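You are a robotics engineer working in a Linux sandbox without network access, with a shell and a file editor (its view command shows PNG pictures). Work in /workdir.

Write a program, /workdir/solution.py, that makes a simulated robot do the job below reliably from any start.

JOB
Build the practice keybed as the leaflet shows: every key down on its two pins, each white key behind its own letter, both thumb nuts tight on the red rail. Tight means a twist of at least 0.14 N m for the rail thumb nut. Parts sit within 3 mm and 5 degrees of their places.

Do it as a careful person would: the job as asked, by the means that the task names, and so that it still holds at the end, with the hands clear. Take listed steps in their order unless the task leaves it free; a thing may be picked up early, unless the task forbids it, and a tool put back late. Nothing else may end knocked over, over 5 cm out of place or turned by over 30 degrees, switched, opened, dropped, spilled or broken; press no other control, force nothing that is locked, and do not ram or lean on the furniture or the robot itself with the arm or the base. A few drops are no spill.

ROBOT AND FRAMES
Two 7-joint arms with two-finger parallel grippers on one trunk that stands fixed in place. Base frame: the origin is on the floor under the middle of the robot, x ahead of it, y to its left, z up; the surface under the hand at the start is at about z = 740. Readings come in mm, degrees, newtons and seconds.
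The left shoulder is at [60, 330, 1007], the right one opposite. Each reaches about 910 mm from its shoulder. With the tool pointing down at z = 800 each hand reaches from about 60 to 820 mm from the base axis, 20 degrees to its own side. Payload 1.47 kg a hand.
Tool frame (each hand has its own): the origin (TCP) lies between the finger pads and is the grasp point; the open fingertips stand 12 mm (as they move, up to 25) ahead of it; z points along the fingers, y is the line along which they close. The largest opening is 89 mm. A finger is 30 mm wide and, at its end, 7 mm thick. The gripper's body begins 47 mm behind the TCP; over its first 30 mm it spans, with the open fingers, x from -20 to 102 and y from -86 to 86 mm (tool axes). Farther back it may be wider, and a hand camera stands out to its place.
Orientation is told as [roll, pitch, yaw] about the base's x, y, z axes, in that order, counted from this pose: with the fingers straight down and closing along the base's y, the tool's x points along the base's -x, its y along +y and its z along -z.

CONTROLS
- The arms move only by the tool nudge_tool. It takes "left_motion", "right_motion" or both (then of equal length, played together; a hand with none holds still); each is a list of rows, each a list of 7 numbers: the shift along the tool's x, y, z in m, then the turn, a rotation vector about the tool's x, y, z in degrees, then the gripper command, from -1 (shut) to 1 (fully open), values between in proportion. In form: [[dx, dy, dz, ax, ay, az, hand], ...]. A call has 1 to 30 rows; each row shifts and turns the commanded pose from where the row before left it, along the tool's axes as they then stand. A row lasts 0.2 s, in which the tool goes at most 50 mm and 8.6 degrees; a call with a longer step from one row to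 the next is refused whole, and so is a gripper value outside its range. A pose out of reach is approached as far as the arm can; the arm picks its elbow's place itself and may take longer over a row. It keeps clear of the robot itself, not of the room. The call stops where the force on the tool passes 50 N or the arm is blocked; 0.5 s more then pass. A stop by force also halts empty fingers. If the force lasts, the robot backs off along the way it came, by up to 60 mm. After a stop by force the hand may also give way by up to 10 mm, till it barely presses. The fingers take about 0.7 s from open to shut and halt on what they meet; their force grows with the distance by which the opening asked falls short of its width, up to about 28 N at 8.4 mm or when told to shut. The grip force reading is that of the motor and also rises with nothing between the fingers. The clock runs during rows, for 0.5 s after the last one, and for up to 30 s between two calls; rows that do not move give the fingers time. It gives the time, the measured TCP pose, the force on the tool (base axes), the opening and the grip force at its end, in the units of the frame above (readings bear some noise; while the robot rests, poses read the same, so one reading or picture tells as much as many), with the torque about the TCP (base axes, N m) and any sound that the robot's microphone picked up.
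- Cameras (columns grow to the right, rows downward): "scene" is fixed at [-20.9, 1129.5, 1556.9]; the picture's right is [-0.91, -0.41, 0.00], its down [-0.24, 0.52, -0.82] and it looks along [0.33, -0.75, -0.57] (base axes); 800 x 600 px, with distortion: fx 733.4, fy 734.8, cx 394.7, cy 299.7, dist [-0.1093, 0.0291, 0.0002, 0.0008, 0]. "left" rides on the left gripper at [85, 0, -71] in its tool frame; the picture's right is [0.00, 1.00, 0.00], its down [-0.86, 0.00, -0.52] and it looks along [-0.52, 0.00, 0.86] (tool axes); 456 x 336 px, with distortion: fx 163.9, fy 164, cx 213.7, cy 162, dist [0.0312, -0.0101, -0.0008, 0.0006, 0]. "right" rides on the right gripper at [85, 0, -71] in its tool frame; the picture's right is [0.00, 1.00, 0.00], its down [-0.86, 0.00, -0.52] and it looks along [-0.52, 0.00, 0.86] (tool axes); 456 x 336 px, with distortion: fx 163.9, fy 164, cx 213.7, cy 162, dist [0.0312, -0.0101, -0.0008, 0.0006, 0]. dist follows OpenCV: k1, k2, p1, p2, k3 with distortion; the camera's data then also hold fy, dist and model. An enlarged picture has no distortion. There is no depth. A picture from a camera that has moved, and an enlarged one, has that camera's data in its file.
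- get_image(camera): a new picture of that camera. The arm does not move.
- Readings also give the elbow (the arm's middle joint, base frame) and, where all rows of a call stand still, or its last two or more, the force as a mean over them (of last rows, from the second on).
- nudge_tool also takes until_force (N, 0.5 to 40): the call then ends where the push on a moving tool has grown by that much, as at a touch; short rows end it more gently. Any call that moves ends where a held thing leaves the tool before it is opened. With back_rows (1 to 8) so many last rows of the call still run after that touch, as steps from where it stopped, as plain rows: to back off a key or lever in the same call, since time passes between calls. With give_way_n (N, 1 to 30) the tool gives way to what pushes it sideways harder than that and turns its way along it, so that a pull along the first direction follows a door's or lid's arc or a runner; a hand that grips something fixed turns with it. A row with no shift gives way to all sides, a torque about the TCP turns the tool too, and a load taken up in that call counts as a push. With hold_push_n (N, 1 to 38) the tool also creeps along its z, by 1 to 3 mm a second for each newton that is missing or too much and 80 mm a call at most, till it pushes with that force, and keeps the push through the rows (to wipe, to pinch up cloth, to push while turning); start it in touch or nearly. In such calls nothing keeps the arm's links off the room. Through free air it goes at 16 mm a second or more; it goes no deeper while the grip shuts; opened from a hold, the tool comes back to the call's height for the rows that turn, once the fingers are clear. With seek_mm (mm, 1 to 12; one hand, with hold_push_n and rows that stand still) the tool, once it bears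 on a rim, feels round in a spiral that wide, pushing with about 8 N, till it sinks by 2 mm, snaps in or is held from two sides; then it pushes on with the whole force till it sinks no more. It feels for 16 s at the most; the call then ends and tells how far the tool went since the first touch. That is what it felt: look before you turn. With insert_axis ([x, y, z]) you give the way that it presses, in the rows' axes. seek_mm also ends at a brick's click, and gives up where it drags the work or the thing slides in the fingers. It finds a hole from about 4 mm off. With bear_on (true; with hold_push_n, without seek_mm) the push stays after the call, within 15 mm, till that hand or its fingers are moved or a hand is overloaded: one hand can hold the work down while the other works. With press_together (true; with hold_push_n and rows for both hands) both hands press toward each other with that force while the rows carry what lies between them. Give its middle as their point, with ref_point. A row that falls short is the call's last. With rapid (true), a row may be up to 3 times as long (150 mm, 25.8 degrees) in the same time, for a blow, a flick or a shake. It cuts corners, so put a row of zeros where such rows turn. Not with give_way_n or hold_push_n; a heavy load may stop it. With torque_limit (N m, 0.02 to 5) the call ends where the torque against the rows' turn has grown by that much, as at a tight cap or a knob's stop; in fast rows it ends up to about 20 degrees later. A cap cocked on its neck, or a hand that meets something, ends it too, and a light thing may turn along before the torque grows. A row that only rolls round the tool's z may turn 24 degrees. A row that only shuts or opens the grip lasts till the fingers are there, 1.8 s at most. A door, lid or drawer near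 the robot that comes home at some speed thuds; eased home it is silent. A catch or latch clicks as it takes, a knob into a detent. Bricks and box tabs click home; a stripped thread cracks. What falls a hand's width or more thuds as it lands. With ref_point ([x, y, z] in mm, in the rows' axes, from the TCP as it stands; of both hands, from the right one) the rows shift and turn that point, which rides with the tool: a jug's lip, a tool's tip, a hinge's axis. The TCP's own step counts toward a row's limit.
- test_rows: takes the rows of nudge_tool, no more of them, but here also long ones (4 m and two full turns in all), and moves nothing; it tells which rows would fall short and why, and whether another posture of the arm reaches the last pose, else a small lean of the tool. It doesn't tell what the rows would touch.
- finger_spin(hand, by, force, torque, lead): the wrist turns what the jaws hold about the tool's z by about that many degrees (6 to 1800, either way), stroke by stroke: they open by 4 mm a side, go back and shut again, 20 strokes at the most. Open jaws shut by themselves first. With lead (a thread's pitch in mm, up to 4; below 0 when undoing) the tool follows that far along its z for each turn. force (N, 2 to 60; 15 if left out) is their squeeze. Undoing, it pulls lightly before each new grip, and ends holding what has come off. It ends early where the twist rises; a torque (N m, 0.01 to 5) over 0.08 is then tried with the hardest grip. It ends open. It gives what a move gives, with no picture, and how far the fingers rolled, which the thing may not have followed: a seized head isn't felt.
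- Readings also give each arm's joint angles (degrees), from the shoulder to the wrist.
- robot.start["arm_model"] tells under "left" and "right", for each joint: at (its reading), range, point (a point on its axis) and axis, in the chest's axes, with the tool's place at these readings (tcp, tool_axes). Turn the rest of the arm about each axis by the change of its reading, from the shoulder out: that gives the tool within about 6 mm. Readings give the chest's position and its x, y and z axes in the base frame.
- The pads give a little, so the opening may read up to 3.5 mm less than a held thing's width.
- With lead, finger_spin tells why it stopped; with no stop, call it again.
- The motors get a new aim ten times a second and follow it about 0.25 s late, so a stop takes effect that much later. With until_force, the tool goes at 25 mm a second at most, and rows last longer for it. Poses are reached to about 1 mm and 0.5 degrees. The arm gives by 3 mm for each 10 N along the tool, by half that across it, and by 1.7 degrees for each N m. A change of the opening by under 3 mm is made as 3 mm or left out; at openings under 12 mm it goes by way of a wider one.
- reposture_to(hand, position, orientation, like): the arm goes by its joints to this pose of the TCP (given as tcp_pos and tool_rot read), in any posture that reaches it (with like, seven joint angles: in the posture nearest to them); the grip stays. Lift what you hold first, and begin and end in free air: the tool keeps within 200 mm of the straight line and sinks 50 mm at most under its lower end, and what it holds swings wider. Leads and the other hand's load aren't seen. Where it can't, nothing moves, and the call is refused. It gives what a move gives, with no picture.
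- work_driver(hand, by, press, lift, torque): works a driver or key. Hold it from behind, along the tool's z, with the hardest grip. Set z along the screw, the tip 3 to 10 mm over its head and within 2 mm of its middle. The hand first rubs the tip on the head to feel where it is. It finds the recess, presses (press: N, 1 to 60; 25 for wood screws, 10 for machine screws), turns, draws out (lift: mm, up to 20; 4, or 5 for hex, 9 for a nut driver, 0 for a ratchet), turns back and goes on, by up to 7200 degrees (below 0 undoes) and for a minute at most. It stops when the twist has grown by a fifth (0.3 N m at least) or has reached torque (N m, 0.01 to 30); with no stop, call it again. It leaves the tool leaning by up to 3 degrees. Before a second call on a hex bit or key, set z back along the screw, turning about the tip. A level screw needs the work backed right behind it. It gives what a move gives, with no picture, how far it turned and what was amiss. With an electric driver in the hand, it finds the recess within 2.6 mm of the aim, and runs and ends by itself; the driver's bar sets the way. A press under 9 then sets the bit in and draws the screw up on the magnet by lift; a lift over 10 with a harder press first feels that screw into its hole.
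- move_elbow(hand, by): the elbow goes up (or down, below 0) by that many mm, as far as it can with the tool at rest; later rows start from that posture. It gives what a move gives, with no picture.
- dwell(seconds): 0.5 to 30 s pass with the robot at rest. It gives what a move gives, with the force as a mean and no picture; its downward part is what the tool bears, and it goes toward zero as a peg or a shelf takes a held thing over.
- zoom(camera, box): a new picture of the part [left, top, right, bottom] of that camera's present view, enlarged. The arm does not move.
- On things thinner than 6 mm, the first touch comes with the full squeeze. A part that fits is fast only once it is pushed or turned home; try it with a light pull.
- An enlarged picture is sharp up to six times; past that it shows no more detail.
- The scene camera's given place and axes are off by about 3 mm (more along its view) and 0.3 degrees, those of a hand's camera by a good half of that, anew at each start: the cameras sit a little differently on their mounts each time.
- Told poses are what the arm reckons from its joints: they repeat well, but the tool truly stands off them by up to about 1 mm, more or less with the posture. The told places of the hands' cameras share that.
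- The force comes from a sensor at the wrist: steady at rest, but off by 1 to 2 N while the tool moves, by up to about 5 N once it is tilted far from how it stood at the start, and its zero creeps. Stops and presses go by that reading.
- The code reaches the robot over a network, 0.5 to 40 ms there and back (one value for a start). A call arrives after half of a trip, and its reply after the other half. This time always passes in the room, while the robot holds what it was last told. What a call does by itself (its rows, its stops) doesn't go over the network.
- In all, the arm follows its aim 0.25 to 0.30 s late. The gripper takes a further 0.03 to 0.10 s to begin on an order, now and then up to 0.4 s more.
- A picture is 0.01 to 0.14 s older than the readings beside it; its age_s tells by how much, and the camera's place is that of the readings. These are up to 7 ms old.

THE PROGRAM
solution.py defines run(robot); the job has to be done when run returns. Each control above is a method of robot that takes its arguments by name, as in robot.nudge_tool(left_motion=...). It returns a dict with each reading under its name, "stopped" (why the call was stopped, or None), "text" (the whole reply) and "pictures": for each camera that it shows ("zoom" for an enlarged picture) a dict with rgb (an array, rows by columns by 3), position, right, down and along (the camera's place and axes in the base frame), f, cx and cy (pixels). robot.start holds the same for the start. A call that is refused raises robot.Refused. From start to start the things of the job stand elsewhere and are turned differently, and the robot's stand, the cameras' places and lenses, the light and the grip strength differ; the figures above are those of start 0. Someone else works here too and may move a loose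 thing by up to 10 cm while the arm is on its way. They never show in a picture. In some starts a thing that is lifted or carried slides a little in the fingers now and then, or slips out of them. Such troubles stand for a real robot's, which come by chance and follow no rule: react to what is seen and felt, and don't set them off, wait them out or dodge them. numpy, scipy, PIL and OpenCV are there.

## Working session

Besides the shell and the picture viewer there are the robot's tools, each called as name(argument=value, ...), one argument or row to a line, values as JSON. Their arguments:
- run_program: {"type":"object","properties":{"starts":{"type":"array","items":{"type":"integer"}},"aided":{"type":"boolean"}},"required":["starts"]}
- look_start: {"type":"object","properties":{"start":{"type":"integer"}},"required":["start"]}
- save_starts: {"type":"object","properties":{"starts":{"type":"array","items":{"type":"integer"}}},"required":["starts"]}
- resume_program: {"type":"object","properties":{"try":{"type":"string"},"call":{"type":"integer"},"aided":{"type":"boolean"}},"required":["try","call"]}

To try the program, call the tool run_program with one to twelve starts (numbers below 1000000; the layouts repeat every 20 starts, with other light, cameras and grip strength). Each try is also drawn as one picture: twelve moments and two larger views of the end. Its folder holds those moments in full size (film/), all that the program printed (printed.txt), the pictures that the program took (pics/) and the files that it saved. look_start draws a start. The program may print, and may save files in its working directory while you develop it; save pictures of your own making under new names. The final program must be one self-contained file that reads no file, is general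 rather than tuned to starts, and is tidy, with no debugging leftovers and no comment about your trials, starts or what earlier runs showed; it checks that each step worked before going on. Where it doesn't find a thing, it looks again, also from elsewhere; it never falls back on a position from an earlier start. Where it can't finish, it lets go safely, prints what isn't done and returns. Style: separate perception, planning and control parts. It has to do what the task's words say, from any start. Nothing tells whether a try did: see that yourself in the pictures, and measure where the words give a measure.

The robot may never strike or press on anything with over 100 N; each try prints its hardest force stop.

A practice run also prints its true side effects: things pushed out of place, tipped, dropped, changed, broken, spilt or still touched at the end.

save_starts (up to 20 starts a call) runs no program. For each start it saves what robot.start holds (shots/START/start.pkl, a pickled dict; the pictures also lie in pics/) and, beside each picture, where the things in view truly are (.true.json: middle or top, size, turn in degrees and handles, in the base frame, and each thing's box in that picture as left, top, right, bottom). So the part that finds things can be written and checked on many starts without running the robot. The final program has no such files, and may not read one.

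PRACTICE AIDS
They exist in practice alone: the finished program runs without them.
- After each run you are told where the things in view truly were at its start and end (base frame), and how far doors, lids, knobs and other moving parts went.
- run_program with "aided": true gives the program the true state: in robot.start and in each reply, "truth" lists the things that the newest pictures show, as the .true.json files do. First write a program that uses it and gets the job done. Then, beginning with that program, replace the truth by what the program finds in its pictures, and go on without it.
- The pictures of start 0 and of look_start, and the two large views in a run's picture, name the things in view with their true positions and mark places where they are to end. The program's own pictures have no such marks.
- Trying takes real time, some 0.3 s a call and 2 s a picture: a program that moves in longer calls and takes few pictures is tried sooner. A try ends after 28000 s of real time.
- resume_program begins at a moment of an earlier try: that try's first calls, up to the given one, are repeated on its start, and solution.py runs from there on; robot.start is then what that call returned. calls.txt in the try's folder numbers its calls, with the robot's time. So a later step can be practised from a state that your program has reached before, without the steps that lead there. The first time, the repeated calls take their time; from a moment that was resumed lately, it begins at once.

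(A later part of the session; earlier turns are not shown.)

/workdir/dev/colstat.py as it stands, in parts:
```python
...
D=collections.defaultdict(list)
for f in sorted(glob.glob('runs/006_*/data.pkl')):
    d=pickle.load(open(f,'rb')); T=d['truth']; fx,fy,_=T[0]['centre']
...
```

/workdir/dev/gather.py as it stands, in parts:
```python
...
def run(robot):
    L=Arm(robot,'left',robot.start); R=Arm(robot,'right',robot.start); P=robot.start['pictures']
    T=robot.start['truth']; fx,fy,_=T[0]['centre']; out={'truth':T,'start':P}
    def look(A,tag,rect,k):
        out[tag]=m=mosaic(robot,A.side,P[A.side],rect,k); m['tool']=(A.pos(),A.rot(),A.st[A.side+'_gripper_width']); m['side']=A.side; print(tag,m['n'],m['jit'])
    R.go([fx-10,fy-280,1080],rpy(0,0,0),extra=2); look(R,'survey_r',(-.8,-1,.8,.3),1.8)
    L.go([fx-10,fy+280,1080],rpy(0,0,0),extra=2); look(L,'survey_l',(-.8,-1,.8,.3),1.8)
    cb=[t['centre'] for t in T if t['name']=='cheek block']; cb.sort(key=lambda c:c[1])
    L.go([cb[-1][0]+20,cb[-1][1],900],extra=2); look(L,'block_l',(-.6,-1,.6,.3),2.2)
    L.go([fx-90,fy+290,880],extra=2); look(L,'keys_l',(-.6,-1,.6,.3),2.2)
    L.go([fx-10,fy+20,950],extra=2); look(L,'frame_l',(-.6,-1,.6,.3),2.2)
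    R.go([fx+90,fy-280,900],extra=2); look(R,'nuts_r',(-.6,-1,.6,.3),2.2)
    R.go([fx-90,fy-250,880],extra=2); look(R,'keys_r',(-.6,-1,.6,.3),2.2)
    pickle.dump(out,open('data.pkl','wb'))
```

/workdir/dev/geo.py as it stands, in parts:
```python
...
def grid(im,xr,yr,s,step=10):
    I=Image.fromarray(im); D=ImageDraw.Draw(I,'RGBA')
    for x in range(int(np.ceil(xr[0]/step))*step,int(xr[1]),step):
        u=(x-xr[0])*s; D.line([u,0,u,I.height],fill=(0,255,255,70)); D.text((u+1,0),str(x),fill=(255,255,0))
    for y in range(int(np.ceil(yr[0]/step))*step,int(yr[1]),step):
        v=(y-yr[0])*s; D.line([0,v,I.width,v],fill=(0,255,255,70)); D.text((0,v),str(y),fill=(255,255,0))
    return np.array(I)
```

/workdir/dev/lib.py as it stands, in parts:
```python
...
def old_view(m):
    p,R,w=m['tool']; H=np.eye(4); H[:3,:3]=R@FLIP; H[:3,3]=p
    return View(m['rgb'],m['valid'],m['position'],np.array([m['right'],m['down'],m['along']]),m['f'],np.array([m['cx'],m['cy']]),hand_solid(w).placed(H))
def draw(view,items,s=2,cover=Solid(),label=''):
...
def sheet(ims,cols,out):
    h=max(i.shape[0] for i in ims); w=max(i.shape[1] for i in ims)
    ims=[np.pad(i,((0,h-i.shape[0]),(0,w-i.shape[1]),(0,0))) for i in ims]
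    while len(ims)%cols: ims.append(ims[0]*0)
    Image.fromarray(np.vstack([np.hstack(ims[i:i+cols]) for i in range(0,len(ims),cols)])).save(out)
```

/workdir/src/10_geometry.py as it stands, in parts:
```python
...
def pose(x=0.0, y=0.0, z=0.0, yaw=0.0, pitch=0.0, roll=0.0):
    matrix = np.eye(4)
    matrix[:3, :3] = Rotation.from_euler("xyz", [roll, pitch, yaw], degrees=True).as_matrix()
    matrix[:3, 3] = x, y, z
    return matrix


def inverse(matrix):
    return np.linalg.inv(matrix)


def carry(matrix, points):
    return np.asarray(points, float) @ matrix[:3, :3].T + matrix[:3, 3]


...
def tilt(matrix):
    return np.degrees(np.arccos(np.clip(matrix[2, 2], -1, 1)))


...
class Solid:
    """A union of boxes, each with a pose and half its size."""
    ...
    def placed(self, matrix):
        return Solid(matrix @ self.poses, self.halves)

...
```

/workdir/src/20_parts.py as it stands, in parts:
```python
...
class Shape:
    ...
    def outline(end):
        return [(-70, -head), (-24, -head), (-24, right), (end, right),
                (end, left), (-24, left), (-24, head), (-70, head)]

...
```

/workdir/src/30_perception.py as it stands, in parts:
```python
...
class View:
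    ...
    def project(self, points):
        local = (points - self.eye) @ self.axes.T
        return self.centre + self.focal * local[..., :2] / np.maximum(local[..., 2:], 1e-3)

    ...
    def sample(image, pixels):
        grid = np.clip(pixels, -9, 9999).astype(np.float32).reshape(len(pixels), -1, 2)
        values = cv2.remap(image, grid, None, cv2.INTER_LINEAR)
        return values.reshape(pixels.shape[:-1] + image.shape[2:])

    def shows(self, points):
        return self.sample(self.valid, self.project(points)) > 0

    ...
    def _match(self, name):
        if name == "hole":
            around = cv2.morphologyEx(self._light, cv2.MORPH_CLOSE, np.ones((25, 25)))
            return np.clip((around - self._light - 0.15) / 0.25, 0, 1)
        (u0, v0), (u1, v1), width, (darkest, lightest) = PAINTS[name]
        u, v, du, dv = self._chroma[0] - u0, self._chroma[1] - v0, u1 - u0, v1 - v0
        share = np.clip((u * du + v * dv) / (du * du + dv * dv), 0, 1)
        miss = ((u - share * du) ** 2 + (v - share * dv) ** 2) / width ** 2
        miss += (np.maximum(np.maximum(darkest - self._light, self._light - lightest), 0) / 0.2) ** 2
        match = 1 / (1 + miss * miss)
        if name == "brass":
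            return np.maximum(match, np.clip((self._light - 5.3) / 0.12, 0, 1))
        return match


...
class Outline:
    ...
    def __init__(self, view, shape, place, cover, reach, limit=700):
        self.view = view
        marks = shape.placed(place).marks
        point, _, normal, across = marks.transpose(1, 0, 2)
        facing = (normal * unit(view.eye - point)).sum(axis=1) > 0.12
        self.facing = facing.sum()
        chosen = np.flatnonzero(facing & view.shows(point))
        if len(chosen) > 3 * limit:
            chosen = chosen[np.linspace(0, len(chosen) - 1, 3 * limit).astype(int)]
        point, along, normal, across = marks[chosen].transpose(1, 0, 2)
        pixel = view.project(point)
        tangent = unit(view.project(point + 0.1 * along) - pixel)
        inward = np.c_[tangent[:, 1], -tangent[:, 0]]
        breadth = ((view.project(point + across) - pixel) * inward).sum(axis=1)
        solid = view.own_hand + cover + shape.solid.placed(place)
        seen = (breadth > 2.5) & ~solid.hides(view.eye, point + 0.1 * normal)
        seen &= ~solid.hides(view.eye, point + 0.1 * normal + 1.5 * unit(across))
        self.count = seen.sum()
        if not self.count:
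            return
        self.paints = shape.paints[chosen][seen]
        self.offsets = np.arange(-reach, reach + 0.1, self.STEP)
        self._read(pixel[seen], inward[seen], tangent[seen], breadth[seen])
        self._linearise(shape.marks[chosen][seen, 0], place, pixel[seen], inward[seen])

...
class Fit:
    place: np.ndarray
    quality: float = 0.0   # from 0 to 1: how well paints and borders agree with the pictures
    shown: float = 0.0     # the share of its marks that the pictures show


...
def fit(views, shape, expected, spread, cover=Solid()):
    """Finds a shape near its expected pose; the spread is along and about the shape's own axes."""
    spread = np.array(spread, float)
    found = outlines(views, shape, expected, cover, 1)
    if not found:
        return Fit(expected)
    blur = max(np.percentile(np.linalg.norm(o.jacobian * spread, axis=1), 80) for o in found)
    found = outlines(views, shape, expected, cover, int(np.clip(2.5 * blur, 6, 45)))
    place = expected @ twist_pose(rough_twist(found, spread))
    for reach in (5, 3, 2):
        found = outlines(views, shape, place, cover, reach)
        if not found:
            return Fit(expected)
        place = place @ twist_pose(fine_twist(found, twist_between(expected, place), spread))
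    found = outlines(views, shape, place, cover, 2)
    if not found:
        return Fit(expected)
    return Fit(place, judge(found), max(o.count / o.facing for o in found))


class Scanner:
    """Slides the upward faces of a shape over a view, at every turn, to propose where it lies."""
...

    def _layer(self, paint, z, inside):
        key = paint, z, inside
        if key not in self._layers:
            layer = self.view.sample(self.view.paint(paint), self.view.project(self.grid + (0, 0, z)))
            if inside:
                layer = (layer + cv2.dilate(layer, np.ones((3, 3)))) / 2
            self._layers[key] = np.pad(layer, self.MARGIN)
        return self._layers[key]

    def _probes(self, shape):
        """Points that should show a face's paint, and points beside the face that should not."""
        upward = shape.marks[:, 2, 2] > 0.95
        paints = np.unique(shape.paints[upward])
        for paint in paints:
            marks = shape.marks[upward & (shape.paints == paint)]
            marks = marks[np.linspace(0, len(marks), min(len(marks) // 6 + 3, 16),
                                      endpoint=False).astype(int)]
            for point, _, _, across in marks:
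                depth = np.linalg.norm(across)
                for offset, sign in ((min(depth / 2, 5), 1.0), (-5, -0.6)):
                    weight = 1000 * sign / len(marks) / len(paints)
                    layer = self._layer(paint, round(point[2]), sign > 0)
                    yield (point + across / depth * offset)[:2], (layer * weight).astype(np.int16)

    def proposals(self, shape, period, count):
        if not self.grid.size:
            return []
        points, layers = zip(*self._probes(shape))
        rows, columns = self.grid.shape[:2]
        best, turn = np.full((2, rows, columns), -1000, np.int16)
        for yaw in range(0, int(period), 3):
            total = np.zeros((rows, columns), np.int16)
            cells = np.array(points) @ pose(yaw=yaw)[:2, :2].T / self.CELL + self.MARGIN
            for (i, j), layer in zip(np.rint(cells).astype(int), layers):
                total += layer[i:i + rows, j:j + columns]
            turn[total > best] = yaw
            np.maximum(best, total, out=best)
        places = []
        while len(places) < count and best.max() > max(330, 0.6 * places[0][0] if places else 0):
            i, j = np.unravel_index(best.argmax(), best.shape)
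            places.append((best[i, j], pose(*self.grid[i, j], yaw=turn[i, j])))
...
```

View /tmp/a.png

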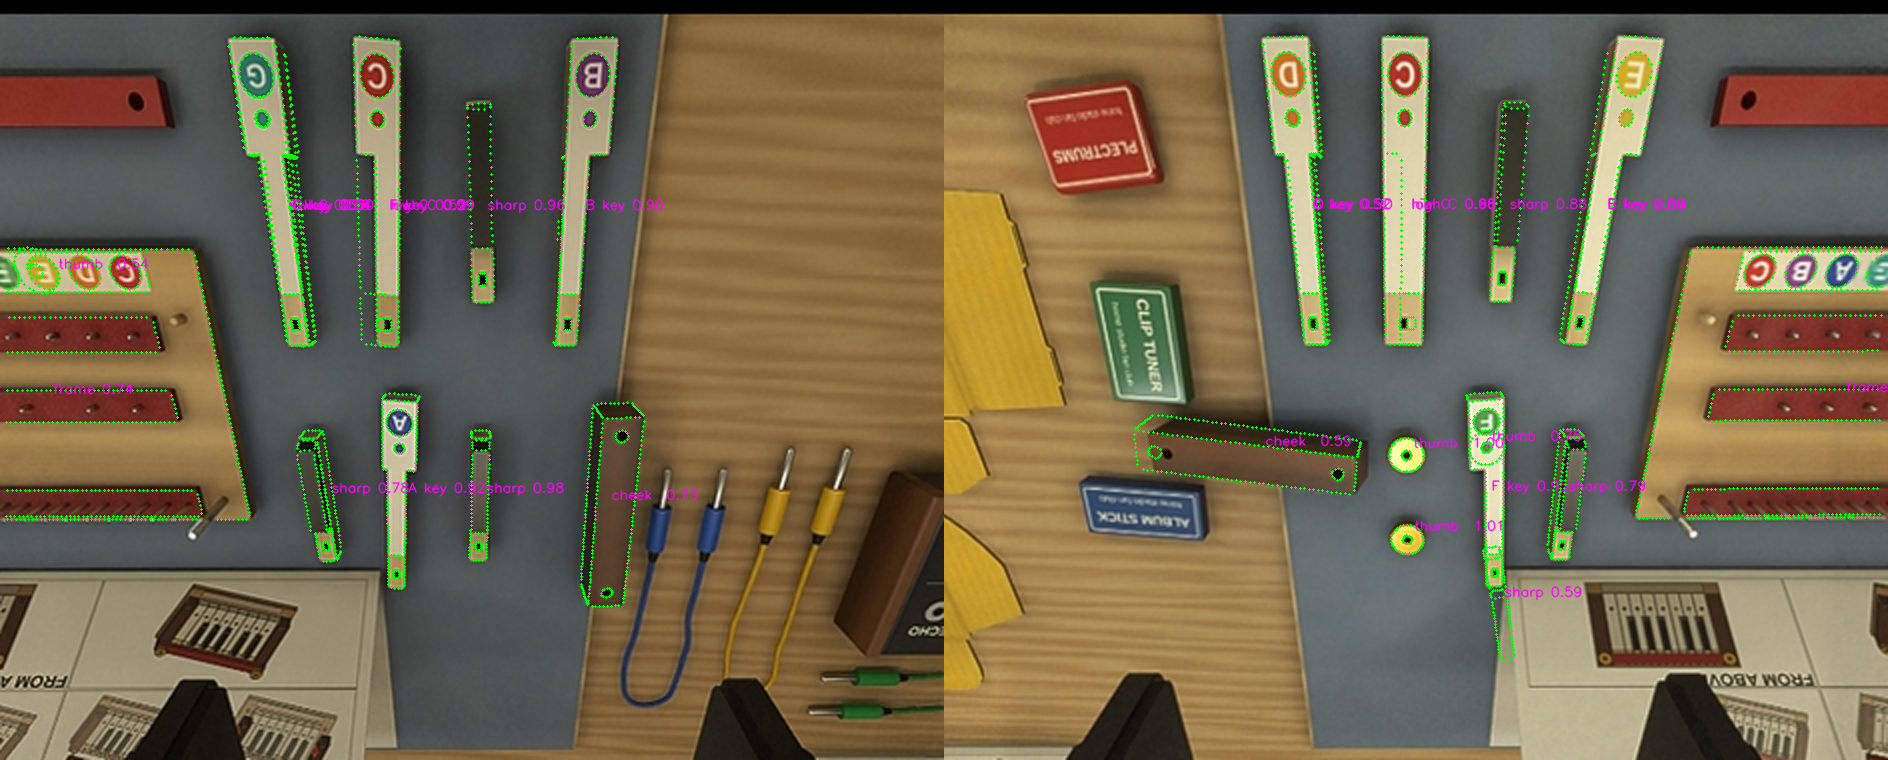

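```bash
cd /workdir/src; python3 - <<'E'
s=open('30_perception.py').read()
s=s.replace("""            return np.clip((around - self._light - 0.15) / 0.25, 0, 1)
""","""            return (np.clip((around - self._light - 0.15) / 0.25, 0, 1)
                    * np.clip((4.9 - self._light) / 0.4, 0, 1))
""")
s=s.replace("""        self.facing = facing.sum()
        chosen = np.flatnonzero(facing & view.shows(point))
""","""        chosen = np.flatnonzero(facing & view.shows(point))
        self.shown = len(chosen) / max(facing.sum(), 1)
""")
s=s.replace("max(o.count / o.facing for o in found)","max(outline.shown for outline in found)")
s=s.replace("# the share of its marks that the pictures show","# the share of its marks that lie within a picture")
i=s.index("    def _layer(self, paint"); 
s=s[:i]+'''    def _layer(self, paint, z, inside):
        key = paint, z, inside
        if key not in self._layers:
            layer = self.view.sample(self.view.paint(paint), self.view.project(self.grid + (0, 0, z)))
            if inside:
                layer = (layer + cv2.dilate(layer, np.ones((3, 3)))) / 2
            padding = (self.MARGIN + 1, self.MARGIN + 1), (0, self.MARGIN)
            self._layers[key] = np.pad(layer, padding).ravel()
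        return self._layers[key]

    def _probes(self, shape):
        """Points that should show a face's paint, and points beside the face that should not."""
        upward = shape.marks[:, 2, 2] > 0.95
        paints = np.unique(shape.paints[upward])
        for paint in paints:
            marks = shape.marks[upward & (shape.paints == paint)]
            marks = marks[np.linspace(0, len(marks), min(len(marks) // 6 + 3, 16),
                                      endpoint=False).astype(int)]
            for point, _, _, across in marks:
                depth = np.linalg.norm(across)
                for offset, sign in ((min(depth / 2, 5), 1.0), (-5, -0.6)):
                    weight = 1000 * sign / len(marks) / len(paints)
                    layer = self._layer(paint, round(point[2]), sign > 0)
                    yield (point + across / depth * offset)[:2], (layer * weight).astype(np.int16)

    def proposals(self, shape, period, count):
        if not self.grid.size:
            return []
        points, layers = zip(*self._probes(shape))
        rows, columns = self.grid.shape[:2]
        stride = columns + self.MARGIN
        best, turn = np.zeros((2, rows * stride), np.int16)
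        for yaw in range(0, int(period), 3):
            total = np.zeros_like(best)
            cells = np.rint(np.array(points) @ pose(yaw=yaw)[:2, :2].T / self.CELL).astype(int)
            for start, layer in zip((cells[:, 0] + self.MARGIN + 1) * stride + cells[:, 1], layers):
                total += layer[start:start + total.size]
            turn[total > best] = yaw
            np.maximum(best, total, out=best)
        best, turn = (values.reshape(rows, stride)[:, :columns].copy() for values in (best, turn))
        places, least = [], max(350, 0.6 * best.max())
        while len(places) < count and best.max() > least:
            i, j = np.unravel_index(best.argmax(), best.shape)
            places.append(pose(*self.grid[i, j], yaw=turn[i, j]))
            cv2.circle(best, (int(j), int(i)), 7, 0, -1)
        return places


FLAT, ASKEW = (3, 3, 2, 0.7, 0.7, 2), (5, 5, 7, 5, 7, 4)
RECOGNISED = 0.66


@dataclass(eq=False)
class Item:
    """A loose part as it was last seen."""
    kind: Kind
    place: np.ndarray
    trust: float

    @property
    def solid(self):
        return self.kind.shape.solid.placed(self.place)

    @property
    def roll(self):
        """The quarter turn about its length that it lies at."""
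        return 90 * round(np.degrees(np.arctan2(self.place[2, 1], self.place[2, 2])) / 90) % 360

    def overlaps(self, solid):
        core = Solid(self.solid.poses, 0.4 * self.solid.halves)
        return solid.gap(core.points(step=10)) < -1


def resting(kind, roll):
    """The pose of a part that lies at this roll, on and about the origin."""
    corners = carry(pose(roll=roll), kind.corners)
    return pose(0, -(corners[:, 1].max() + corners[:, 1].min()) / 2, -corners[:, 2].min(), roll=roll)


def examine(view, kind, place, cover, flat_first=True):
    """Fits a loose part near a pose: as lying flat, or else askew on something."""
    rest = resting(kind, Item(kind, place, 0).roll)
    shape, start = kind.shape.placed(rest), place @ inverse(rest)
    best = fit([view], shape, start, FLAT, cover) if flat_first else Fit(start)
    if 0.25 < best.quality < 0.85 or not flat_first:
        askew = fit([view], shape, start, ASKEW, cover)
        askew = fit([view], shape, askew.place, np.array(ASKEW) / 2, cover)
        if askew.quality > best.quality + 0.04:
            best = askew
    trust = best.quality * min(1.0, 0.4 + 0.7 * best.shown)
    return Item(kind, best.place @ rest, trust)


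def distinct(items):
    """The items without those that overlap a more trusted one."""
    kept = []
    for item in sorted(items, key=lambda item: -item.trust):
        if not any(item.overlaps(other.solid) or other.overlaps(item.solid) for other in kept):
            kept.append(item)
    return kept


def detect(view, kinds, levels, cover, rolls=(0,)):
    """The parts of these kinds that lie in the view, at one of these heights and rolls."""
    items = []
    for level in levels:
        scanner = Scanner(view, level)
        for kind, roll in product(kinds, rolls):
            if roll >= kind.period or (kind is NUT and roll):
                continue
            rest = resting(kind, roll)
            for place in scanner.proposals(kind.shape.placed(rest), kind.period, kind.count + 1):
                if not any(known.trust > 0.85 and Item(kind, place @ rest, 0).overlaps(known.solid)
                           for known in items):
                    items.append(examine(view, kind, place @ rest, cover))
    return distinct(item for item in items if item.trust > RECOGNISED and not item.overlaps(cover))


'''
open('30_perception.py','w').write(s)
E
cd ..; cat > /tmp/t1.py <<'E'
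exec(open('/workdir/dev/lib.py').read())
RECOGNISED=0.5
for f in sorted(glob.glob('runs/006_*/data.pkl')):
    d=pickle.load(open(f,'rb')); T=d['truth']; fr=pose(*T[0]['centre'][:2],752,yaw=T[0]['yaw']+90); out=[]; t=time.time(); seen=set()
    for k in('survey_l','survey_r'):
        v=old_view(d[k])
        for it in detect(v,KINDS,[752],FRAME.solid.placed(fr)):
            c=carry(it.place,[0,0,it.kind.grip[2]/2]); n=it.kind.name
            m=[(np.linalg.norm(c-x['centre']),i) for i,x in enumerate(T) if x['name'].replace(' piano','').replace('sharp key','sharp')==n.lower()]
            if m:
                e,i=min(m); seen.add(i) if e<12 else 0
                if e>3.5 or it.trust<.8: out.append('%s %.2f e%.0f t%.0f/%d'%(n,it.trust,e,tilt(it.place),T[i]['tilt']))
            elif it.trust<.9: out.append('%s %.2f %s'%(n,it.trust,(inverse(fr)@it.place)[:2,3].round()))
    print(f[9:-9],round(time.time()-t,1),'MISS',[x['name'] for i,x in enumerate(T) if i and i not in seen],out)
E
python3 /tmp/t1.py | sed 's/np.float64//g'
```

```text
start0 14.3 MISS [] ['sharp 0.78 e2 t0/0', 'cheek block 0.73 e2 t0/0', 'sharp 0.78 e2 t0/0', 'cheek block 0.58 e5 t0/10', 'sharp 0.57 e97 t2/0']
start105 12.9 MISS ['cheek block'] ['sharp 0.68 e1 t0/0', 'high C key 0.97 e4 t0/0', 'F key 0.93 e4 t0/0', 'cheek block 0.89 e4 t0/0', 'E key 0.87 e4 t0/0', 'D key 0.86 e4 t0/0', 'sharp 0.70 e3 t0/0']
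start126 13.1 MISS [] ['cheek block 0.83 e4 t5/7', 'sharp 0.74 e2 t0/0', 'E key 0.91 e4 t0/0', 'sharp 0.85 e4 t0/0', 'sharp 0.59 e71 t0/0']
start147 11.3 MISS [] ['cheek block 0.84 e6 t1/3', 'sharp 0.72 e0 t0/0']
start168 10.0 MISS [] ['cheek block 0.78 e2 t0/0', 'sharp 0.71 e2 t0/0', 'sharp 0.75 e2 t0/0', 'sharp 0.54 e101 t0/0']
start189 9.8 MISS [] ['sharp 0.98 e4 t0/0', 'low C key 0.95 e4 t0/0', 'B key 0.93 e5 t1/0', 'G key 0.93 e4 t0/0', 'A key 0.92 e4 t0/0', 'sharp 0.74 e2 t0/0']
start21 15.1 MISS [] ['A key 0.89 e4 t0/0', 'G key 0.78 e3 t0/0', 'cheek block 0.74 e4 t0/0', 'sharp 0.60 e5 t1/0', 'cheek block 0.80 e3 t0/0', 'sharp 0.74 e3 t0/0', 'sharp 0.52 e71 t0/0']
start210 16.1 MISS ['a piano key'] ['cheek block 0.83 e4 t8/10', 'sharp 0.67 e1 t0/0', 'thumb nut 0.52 [320. 636.]', 'high C key 0.95 e4 t0/0', 'D key 0.92 e5 t4/0', 'thumb nut 0.88 [  54. -297.]', 'E key 0.74 e4 t0/0', 'sharp 0.64 e2 t0/0']
start231 12.7 MISS [] ['sharp 0.72 e2 t0/0', 'thumb nut 0.54 [ 72. 491.]', 'E key 0.88 e4 t0/0']
start42 15.4 MISS [] ['sharp 0.70 e3 t0/0', 'cheek block 0.79 e3 t0/0', 'sharp 0.72 e4 t0/0']
start63 10.3 MISS [] ['cheek block 0.79 e2 t1/0', 'sharp 0.71 e1 t0/0', 'cheek block 0.84 e4 t1/2', 'E key 0.78 e2 t0/0', 'sharp 0.66 e4 t1/0', 'sharp 0.57 e497 t9/0']
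start84 10.0 MISS ['b piano key', 'sharp piano key'] ['cheek block 0.95 e5 t7/9', 'sharp 0.74 e2 t0/0']
```

```bash
cd /workdir; cat > /tmp/t2.py <<'E'
exec(open('/workdir/dev/lib.py').read())
import cProfile,pstats
RECOGNISED=0.5
ims=[]
for s,k in((210,'survey_l'),(84,'survey_l'),(210,'survey_r'),(21,'keys_l')):
    d=pickle.load(open(f'runs/006_start{s}/data.pkl','rb')); T=d['truth']; fr=pose(*T[0]['centre'][:2],752,yaw=T[0]['yaw']+90)
    v=old_view(d[k]); pr=cProfile.Profile(); pr.enable(); I=detect(v,KINDS,[752],FRAME.solid.placed(fr)); pr.disable()
    ims.append(draw(v,[(i.kind.shape,i.place,'%s %.2f'%(i.kind.name[:5],i.trust)) for i in I]))
pstats.Stats(pr).sort_stats('tottime').print_stats(10)
sheet(ims,2,'/tmp/a.png')
E
python3 /tmp/t2.py | cut -c1-150 | grep -v '^$'
```

```text
         275952 function calls in 3.667 seconds
   Ordered by: internal time
   List reduced from 272 to 10 due to restriction <10>
   ncalls  tottime  percall  cumtime  percall filename:lineno(function)
     5698    0.618    0.000    0.618    0.000 {method 'reduce' of 'numpy.ufunc' objects}
       12    0.506    0.042    0.824    0.069 /workdir/src/30_perception.py:279(proposals)
       30    0.448    0.015    1.168    0.039 /workdir/src/30_perception.py:168(rough_twist)
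     2723    0.204    0.000    0.204    0.000 {remap}
      180    0.180    0.001    0.720    0.004 /workdir/src/30_perception.py:117(_read)
     1440    0.131    0.000    0.315    0.000 /workdir/src/30_perception.py:122(<genexpr>)
     1835    0.106    0.000    0.106    0.000 /workdir/src/30_perception.py:18(project)
      360    0.092    0.000    0.377    0.001 /workdir/src/10_geometry.py:115(hides)
```

View /tmp/a.png

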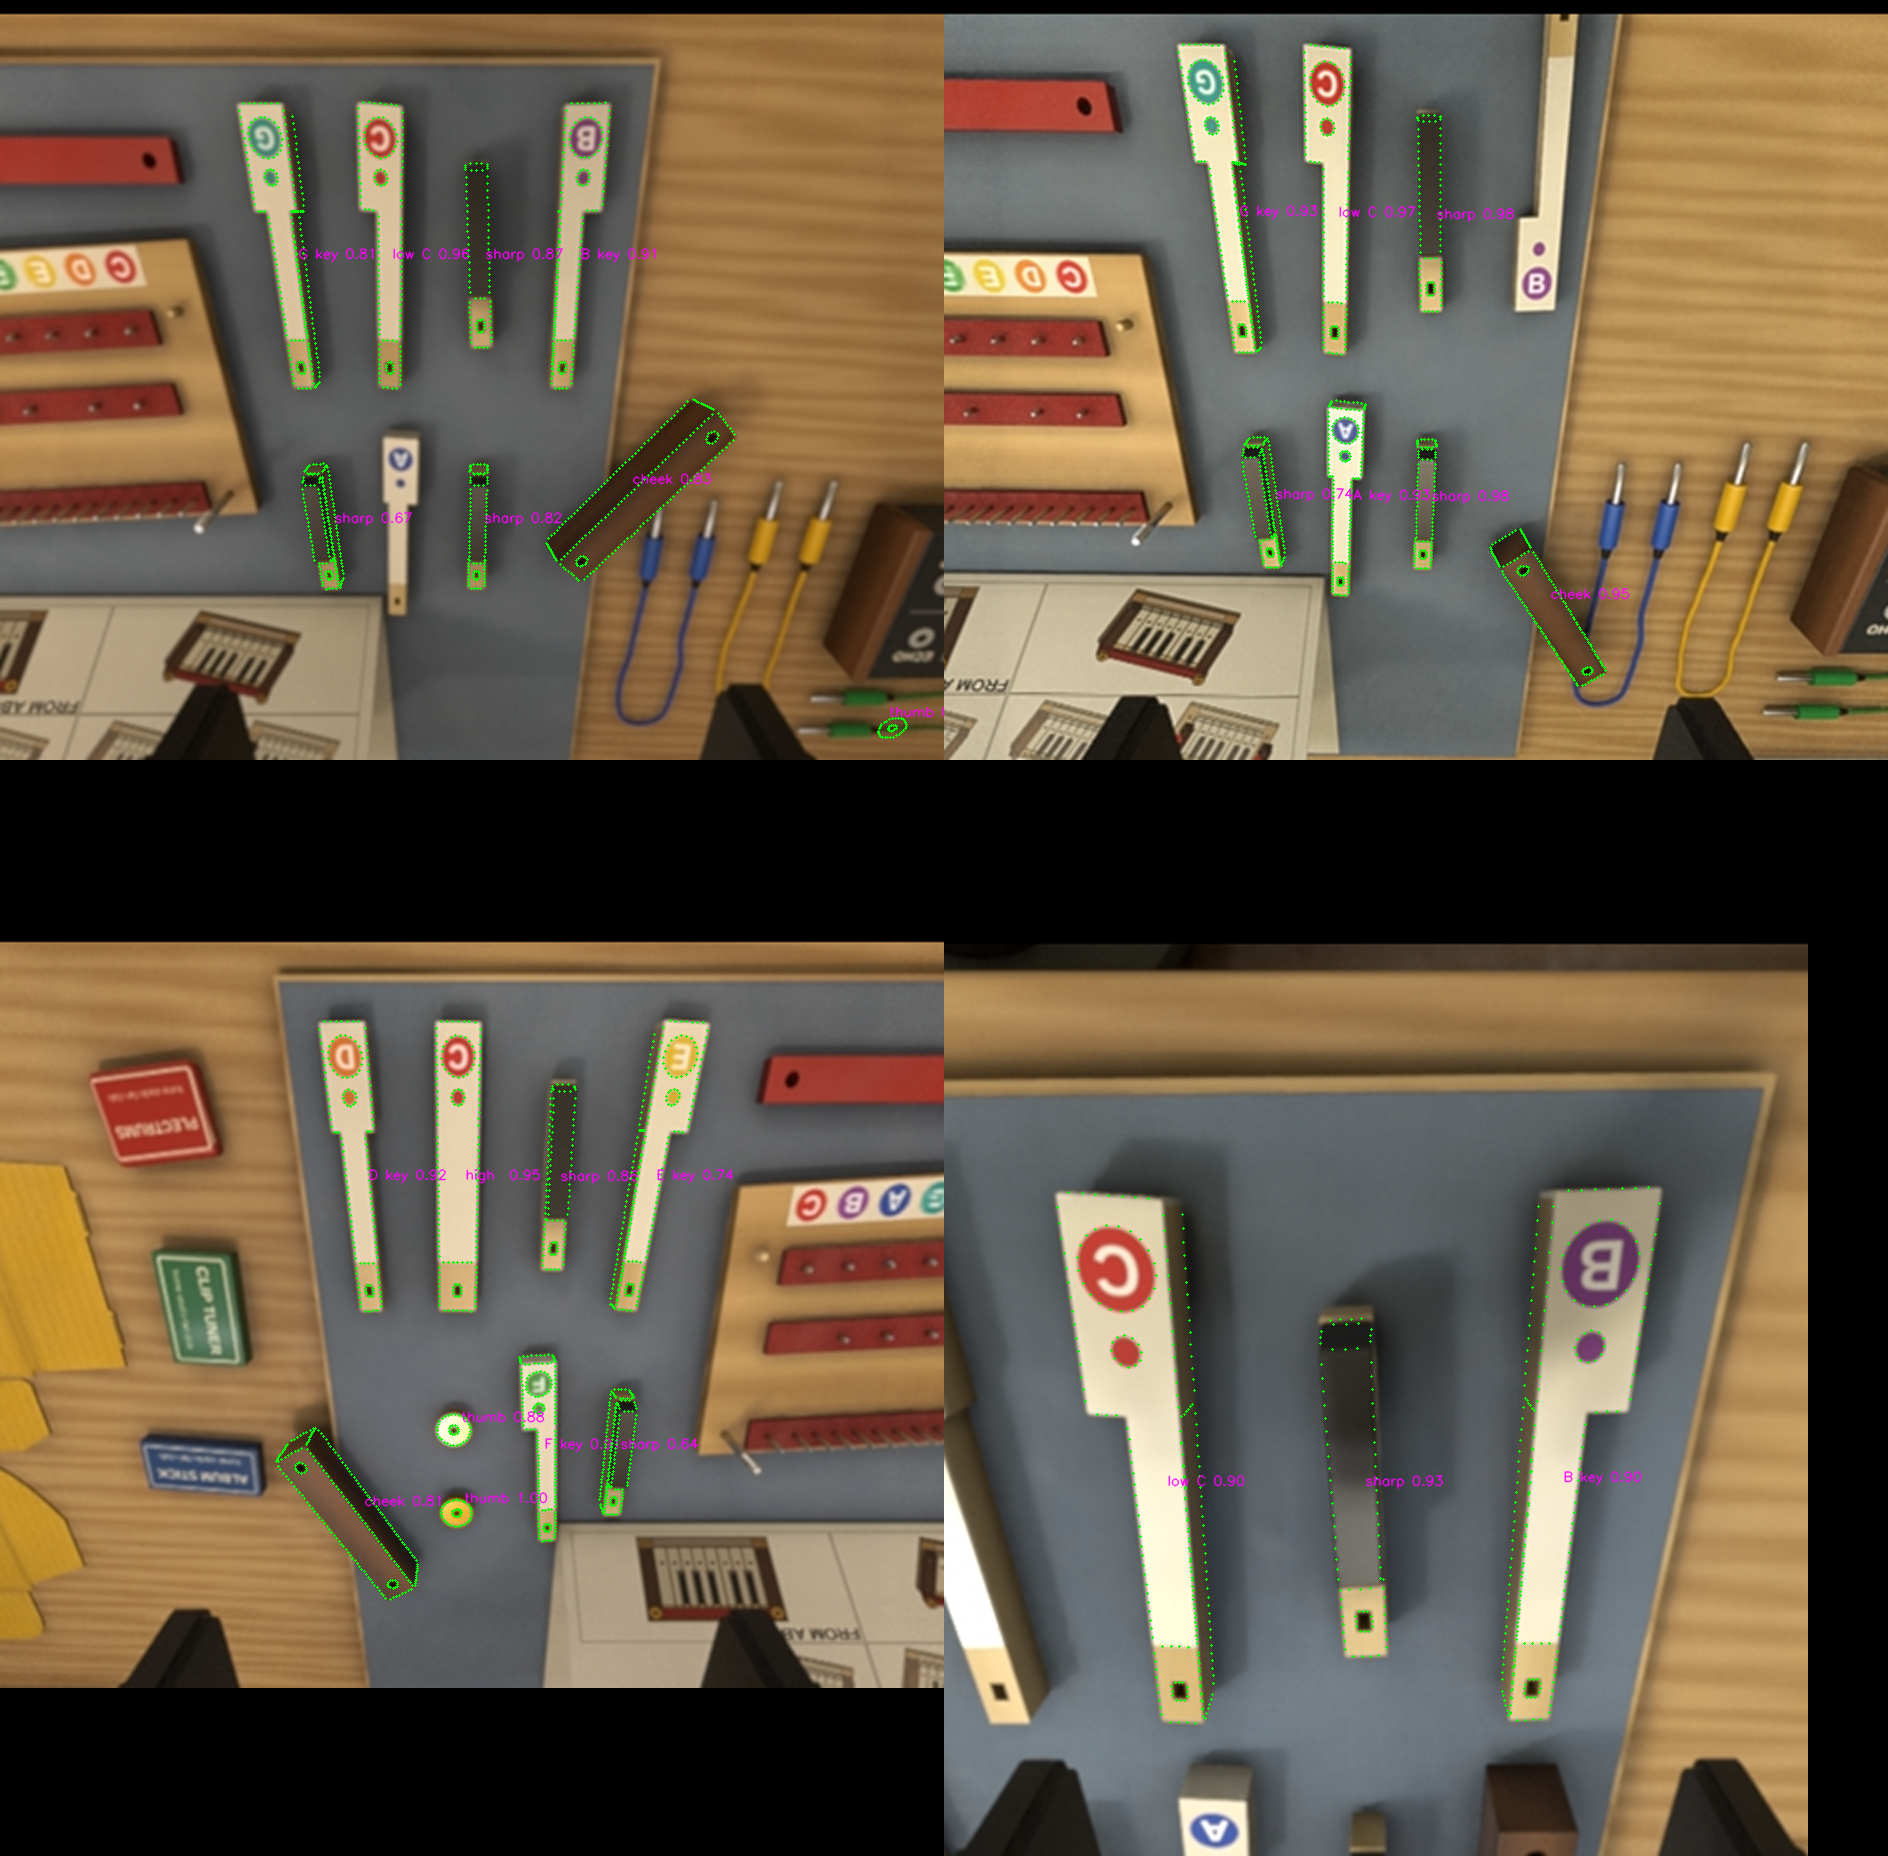

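```bash
cd /workdir; cat > /tmp/t3.py <<'E'
exec(open('/workdir/dev/lib.py').read())
D=pickle.load(open('/tmp/col.pkl','rb'))
def ch(a): l=np.log(np.array(a,float)+8); return np.stack([l[...,0]-l[...,1],l[...,1]-l[...,2]],-1)
R=[]
for f in sorted(glob.glob('runs/006_*/data.pkl')):
    d=pickle.load(open(f,'rb'))
    for s in 'lr':
        row=[]
        for k in('survey_'+s,'keys_'+s):
            im=cv2.GaussianBlur(d[k]['rgb'].astype(np.float32),(0,0),1.5); c=ch(im)[(im.mean(2)>50)&(im.mean(2)<160)]; m=np.array([-.05,0.01])
            for r in(.11,.09,.07,.06,.06): m=np.median(c[np.linalg.norm(c-m,axis=1)<r],0)
            row+=list(m)
        for c in('ivory','wood','black','brown'):
            a=[x[2:] for x in D[c] if x[0]==f and x[1][-1]==s and (c!='ivory' or max(x[2:])<245)]; row+=list(np.median(ch(a),0)) if a else [np.nan]*2
        R.append(row); print(f[9:-9].ljust(9),s,np.array(row))
R=np.array(R); print(np.nanmean(R,0)); print(np.nanstd(R,0)*10); print(np.nanstd(R-np.tile(R[:,:2],6),0)*10)
E
python3 /tmp/t3.py
```

```text
start0    l [-0.05  0.01 -0.05  0.01  0.07  0.19  0.17  0.43  0.06  0.15  0.28  0.31]
start0    r [-0.07  0.   -0.07  0.02  0.04  0.19  0.13  0.38  0.04  0.14   nan   nan]
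start105  l [-0.08 -0.04 -0.08 -0.03  0.03  0.15  0.14  0.38  0.03  0.1    nan   nan]
start105  r [-0.01  0.01 -0.01  0.02  0.09  0.19  0.19  0.36  0.1   0.14  0.3   0.29]
start126  l [-0.06 -0.   -0.06  0.    0.05  0.18  0.16  0.41  0.06  0.14   nan   nan]
start126  r [-0.04  0.03 -0.03  0.04  0.07  0.21  0.16  0.4   0.07  0.18  0.27  0.31]
start147  l [-0.04  0.01 -0.04  0.02  0.08  0.19  0.17  0.4   0.06  0.15   nan   nan]
start147  r [-0.04  0.03 -0.04  0.04  0.06  0.19  0.13  0.38  0.06  0.16  0.23  0.28]
start168  l [-0.09 -0.03 -0.08 -0.03  0.03  0.15  0.13  0.36  0.02  0.1   0.26  0.26]
start168  r [-0.06 -0.02 -0.06 -0.    0.04  0.16  0.14  0.33  0.05  0.11   nan   nan]
start189  l [-0.03  0.03 -0.03  0.03  0.08  0.21  0.17  0.39  0.07  0.17  0.3   0.34]
start189  r [-0.04  0.02 -0.04  0.03  0.06  0.18  0.15  0.37  0.07  0.16  0.3   0.35]
start21   l [-0.07 -0.05 -0.07 -0.04  0.05  0.15  0.14  0.35  0.04  0.07  0.27  0.25]
start21   r [-0.04 -0.02 -0.04 -0.01  0.07  0.16  0.16  0.34  0.05  0.1   0.25  0.24]
start210  l [-0.01  0.01 -0.01  0.02  0.11  0.19  0.21  0.42  0.1   0.15   nan   nan]
start210  r [-0.01 -0.02 -0.01 -0.01  0.09  0.16  0.18  0.37  0.09  0.11  0.3   0.27]
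start231  l [-0.07 -0.01 -0.07 -0.    0.04  0.18  0.14  0.41  0.03  0.13  0.26  0.28]
start231  r [-0.04  0.02 -0.03  0.03  0.07  0.2   0.16  0.38  0.06  0.14  0.29  0.32]
start42   l [-0.07 -0.01 -0.07 -0.01  0.05  0.17  0.15  0.4   0.04  0.13  0.27  0.33]
start42   r [-0.07 -0.01 -0.07  0.    0.04  0.18  0.13  0.35  0.02  0.11  0.28  0.32]
start63   l [-0.06 -0.   -0.06  0.    0.06  0.18  0.15  0.39  0.05  0.14  0.29  0.32]
start63   r [-0.07 -0.04 -0.07 -0.03  0.03  0.14  0.13  0.31  0.04  0.1   0.25  0.25]
start84   l [-0.04  0.01 -0.04  0.01  0.07  0.19  0.18  0.42  0.07  0.16   nan   nan]
start84   r [-0.03  0.06 -0.02  0.07  0.06  0.21  0.15  0.4   0.07  0.19  0.27  0.34]
[-0.05  0.   -0.05  0.01  0.06  0.18  0.15  0.38  0.06  0.13  0.27  0.3 ]
[0.22 0.26 0.22 0.26 0.2  0.2  0.2  0.28 0.22 0.28 0.21 0.34]
[0.   0.   0.02 0.03 0.08 0.11 0.13 0.26 0.07 0.09 0.22 0.23]
```

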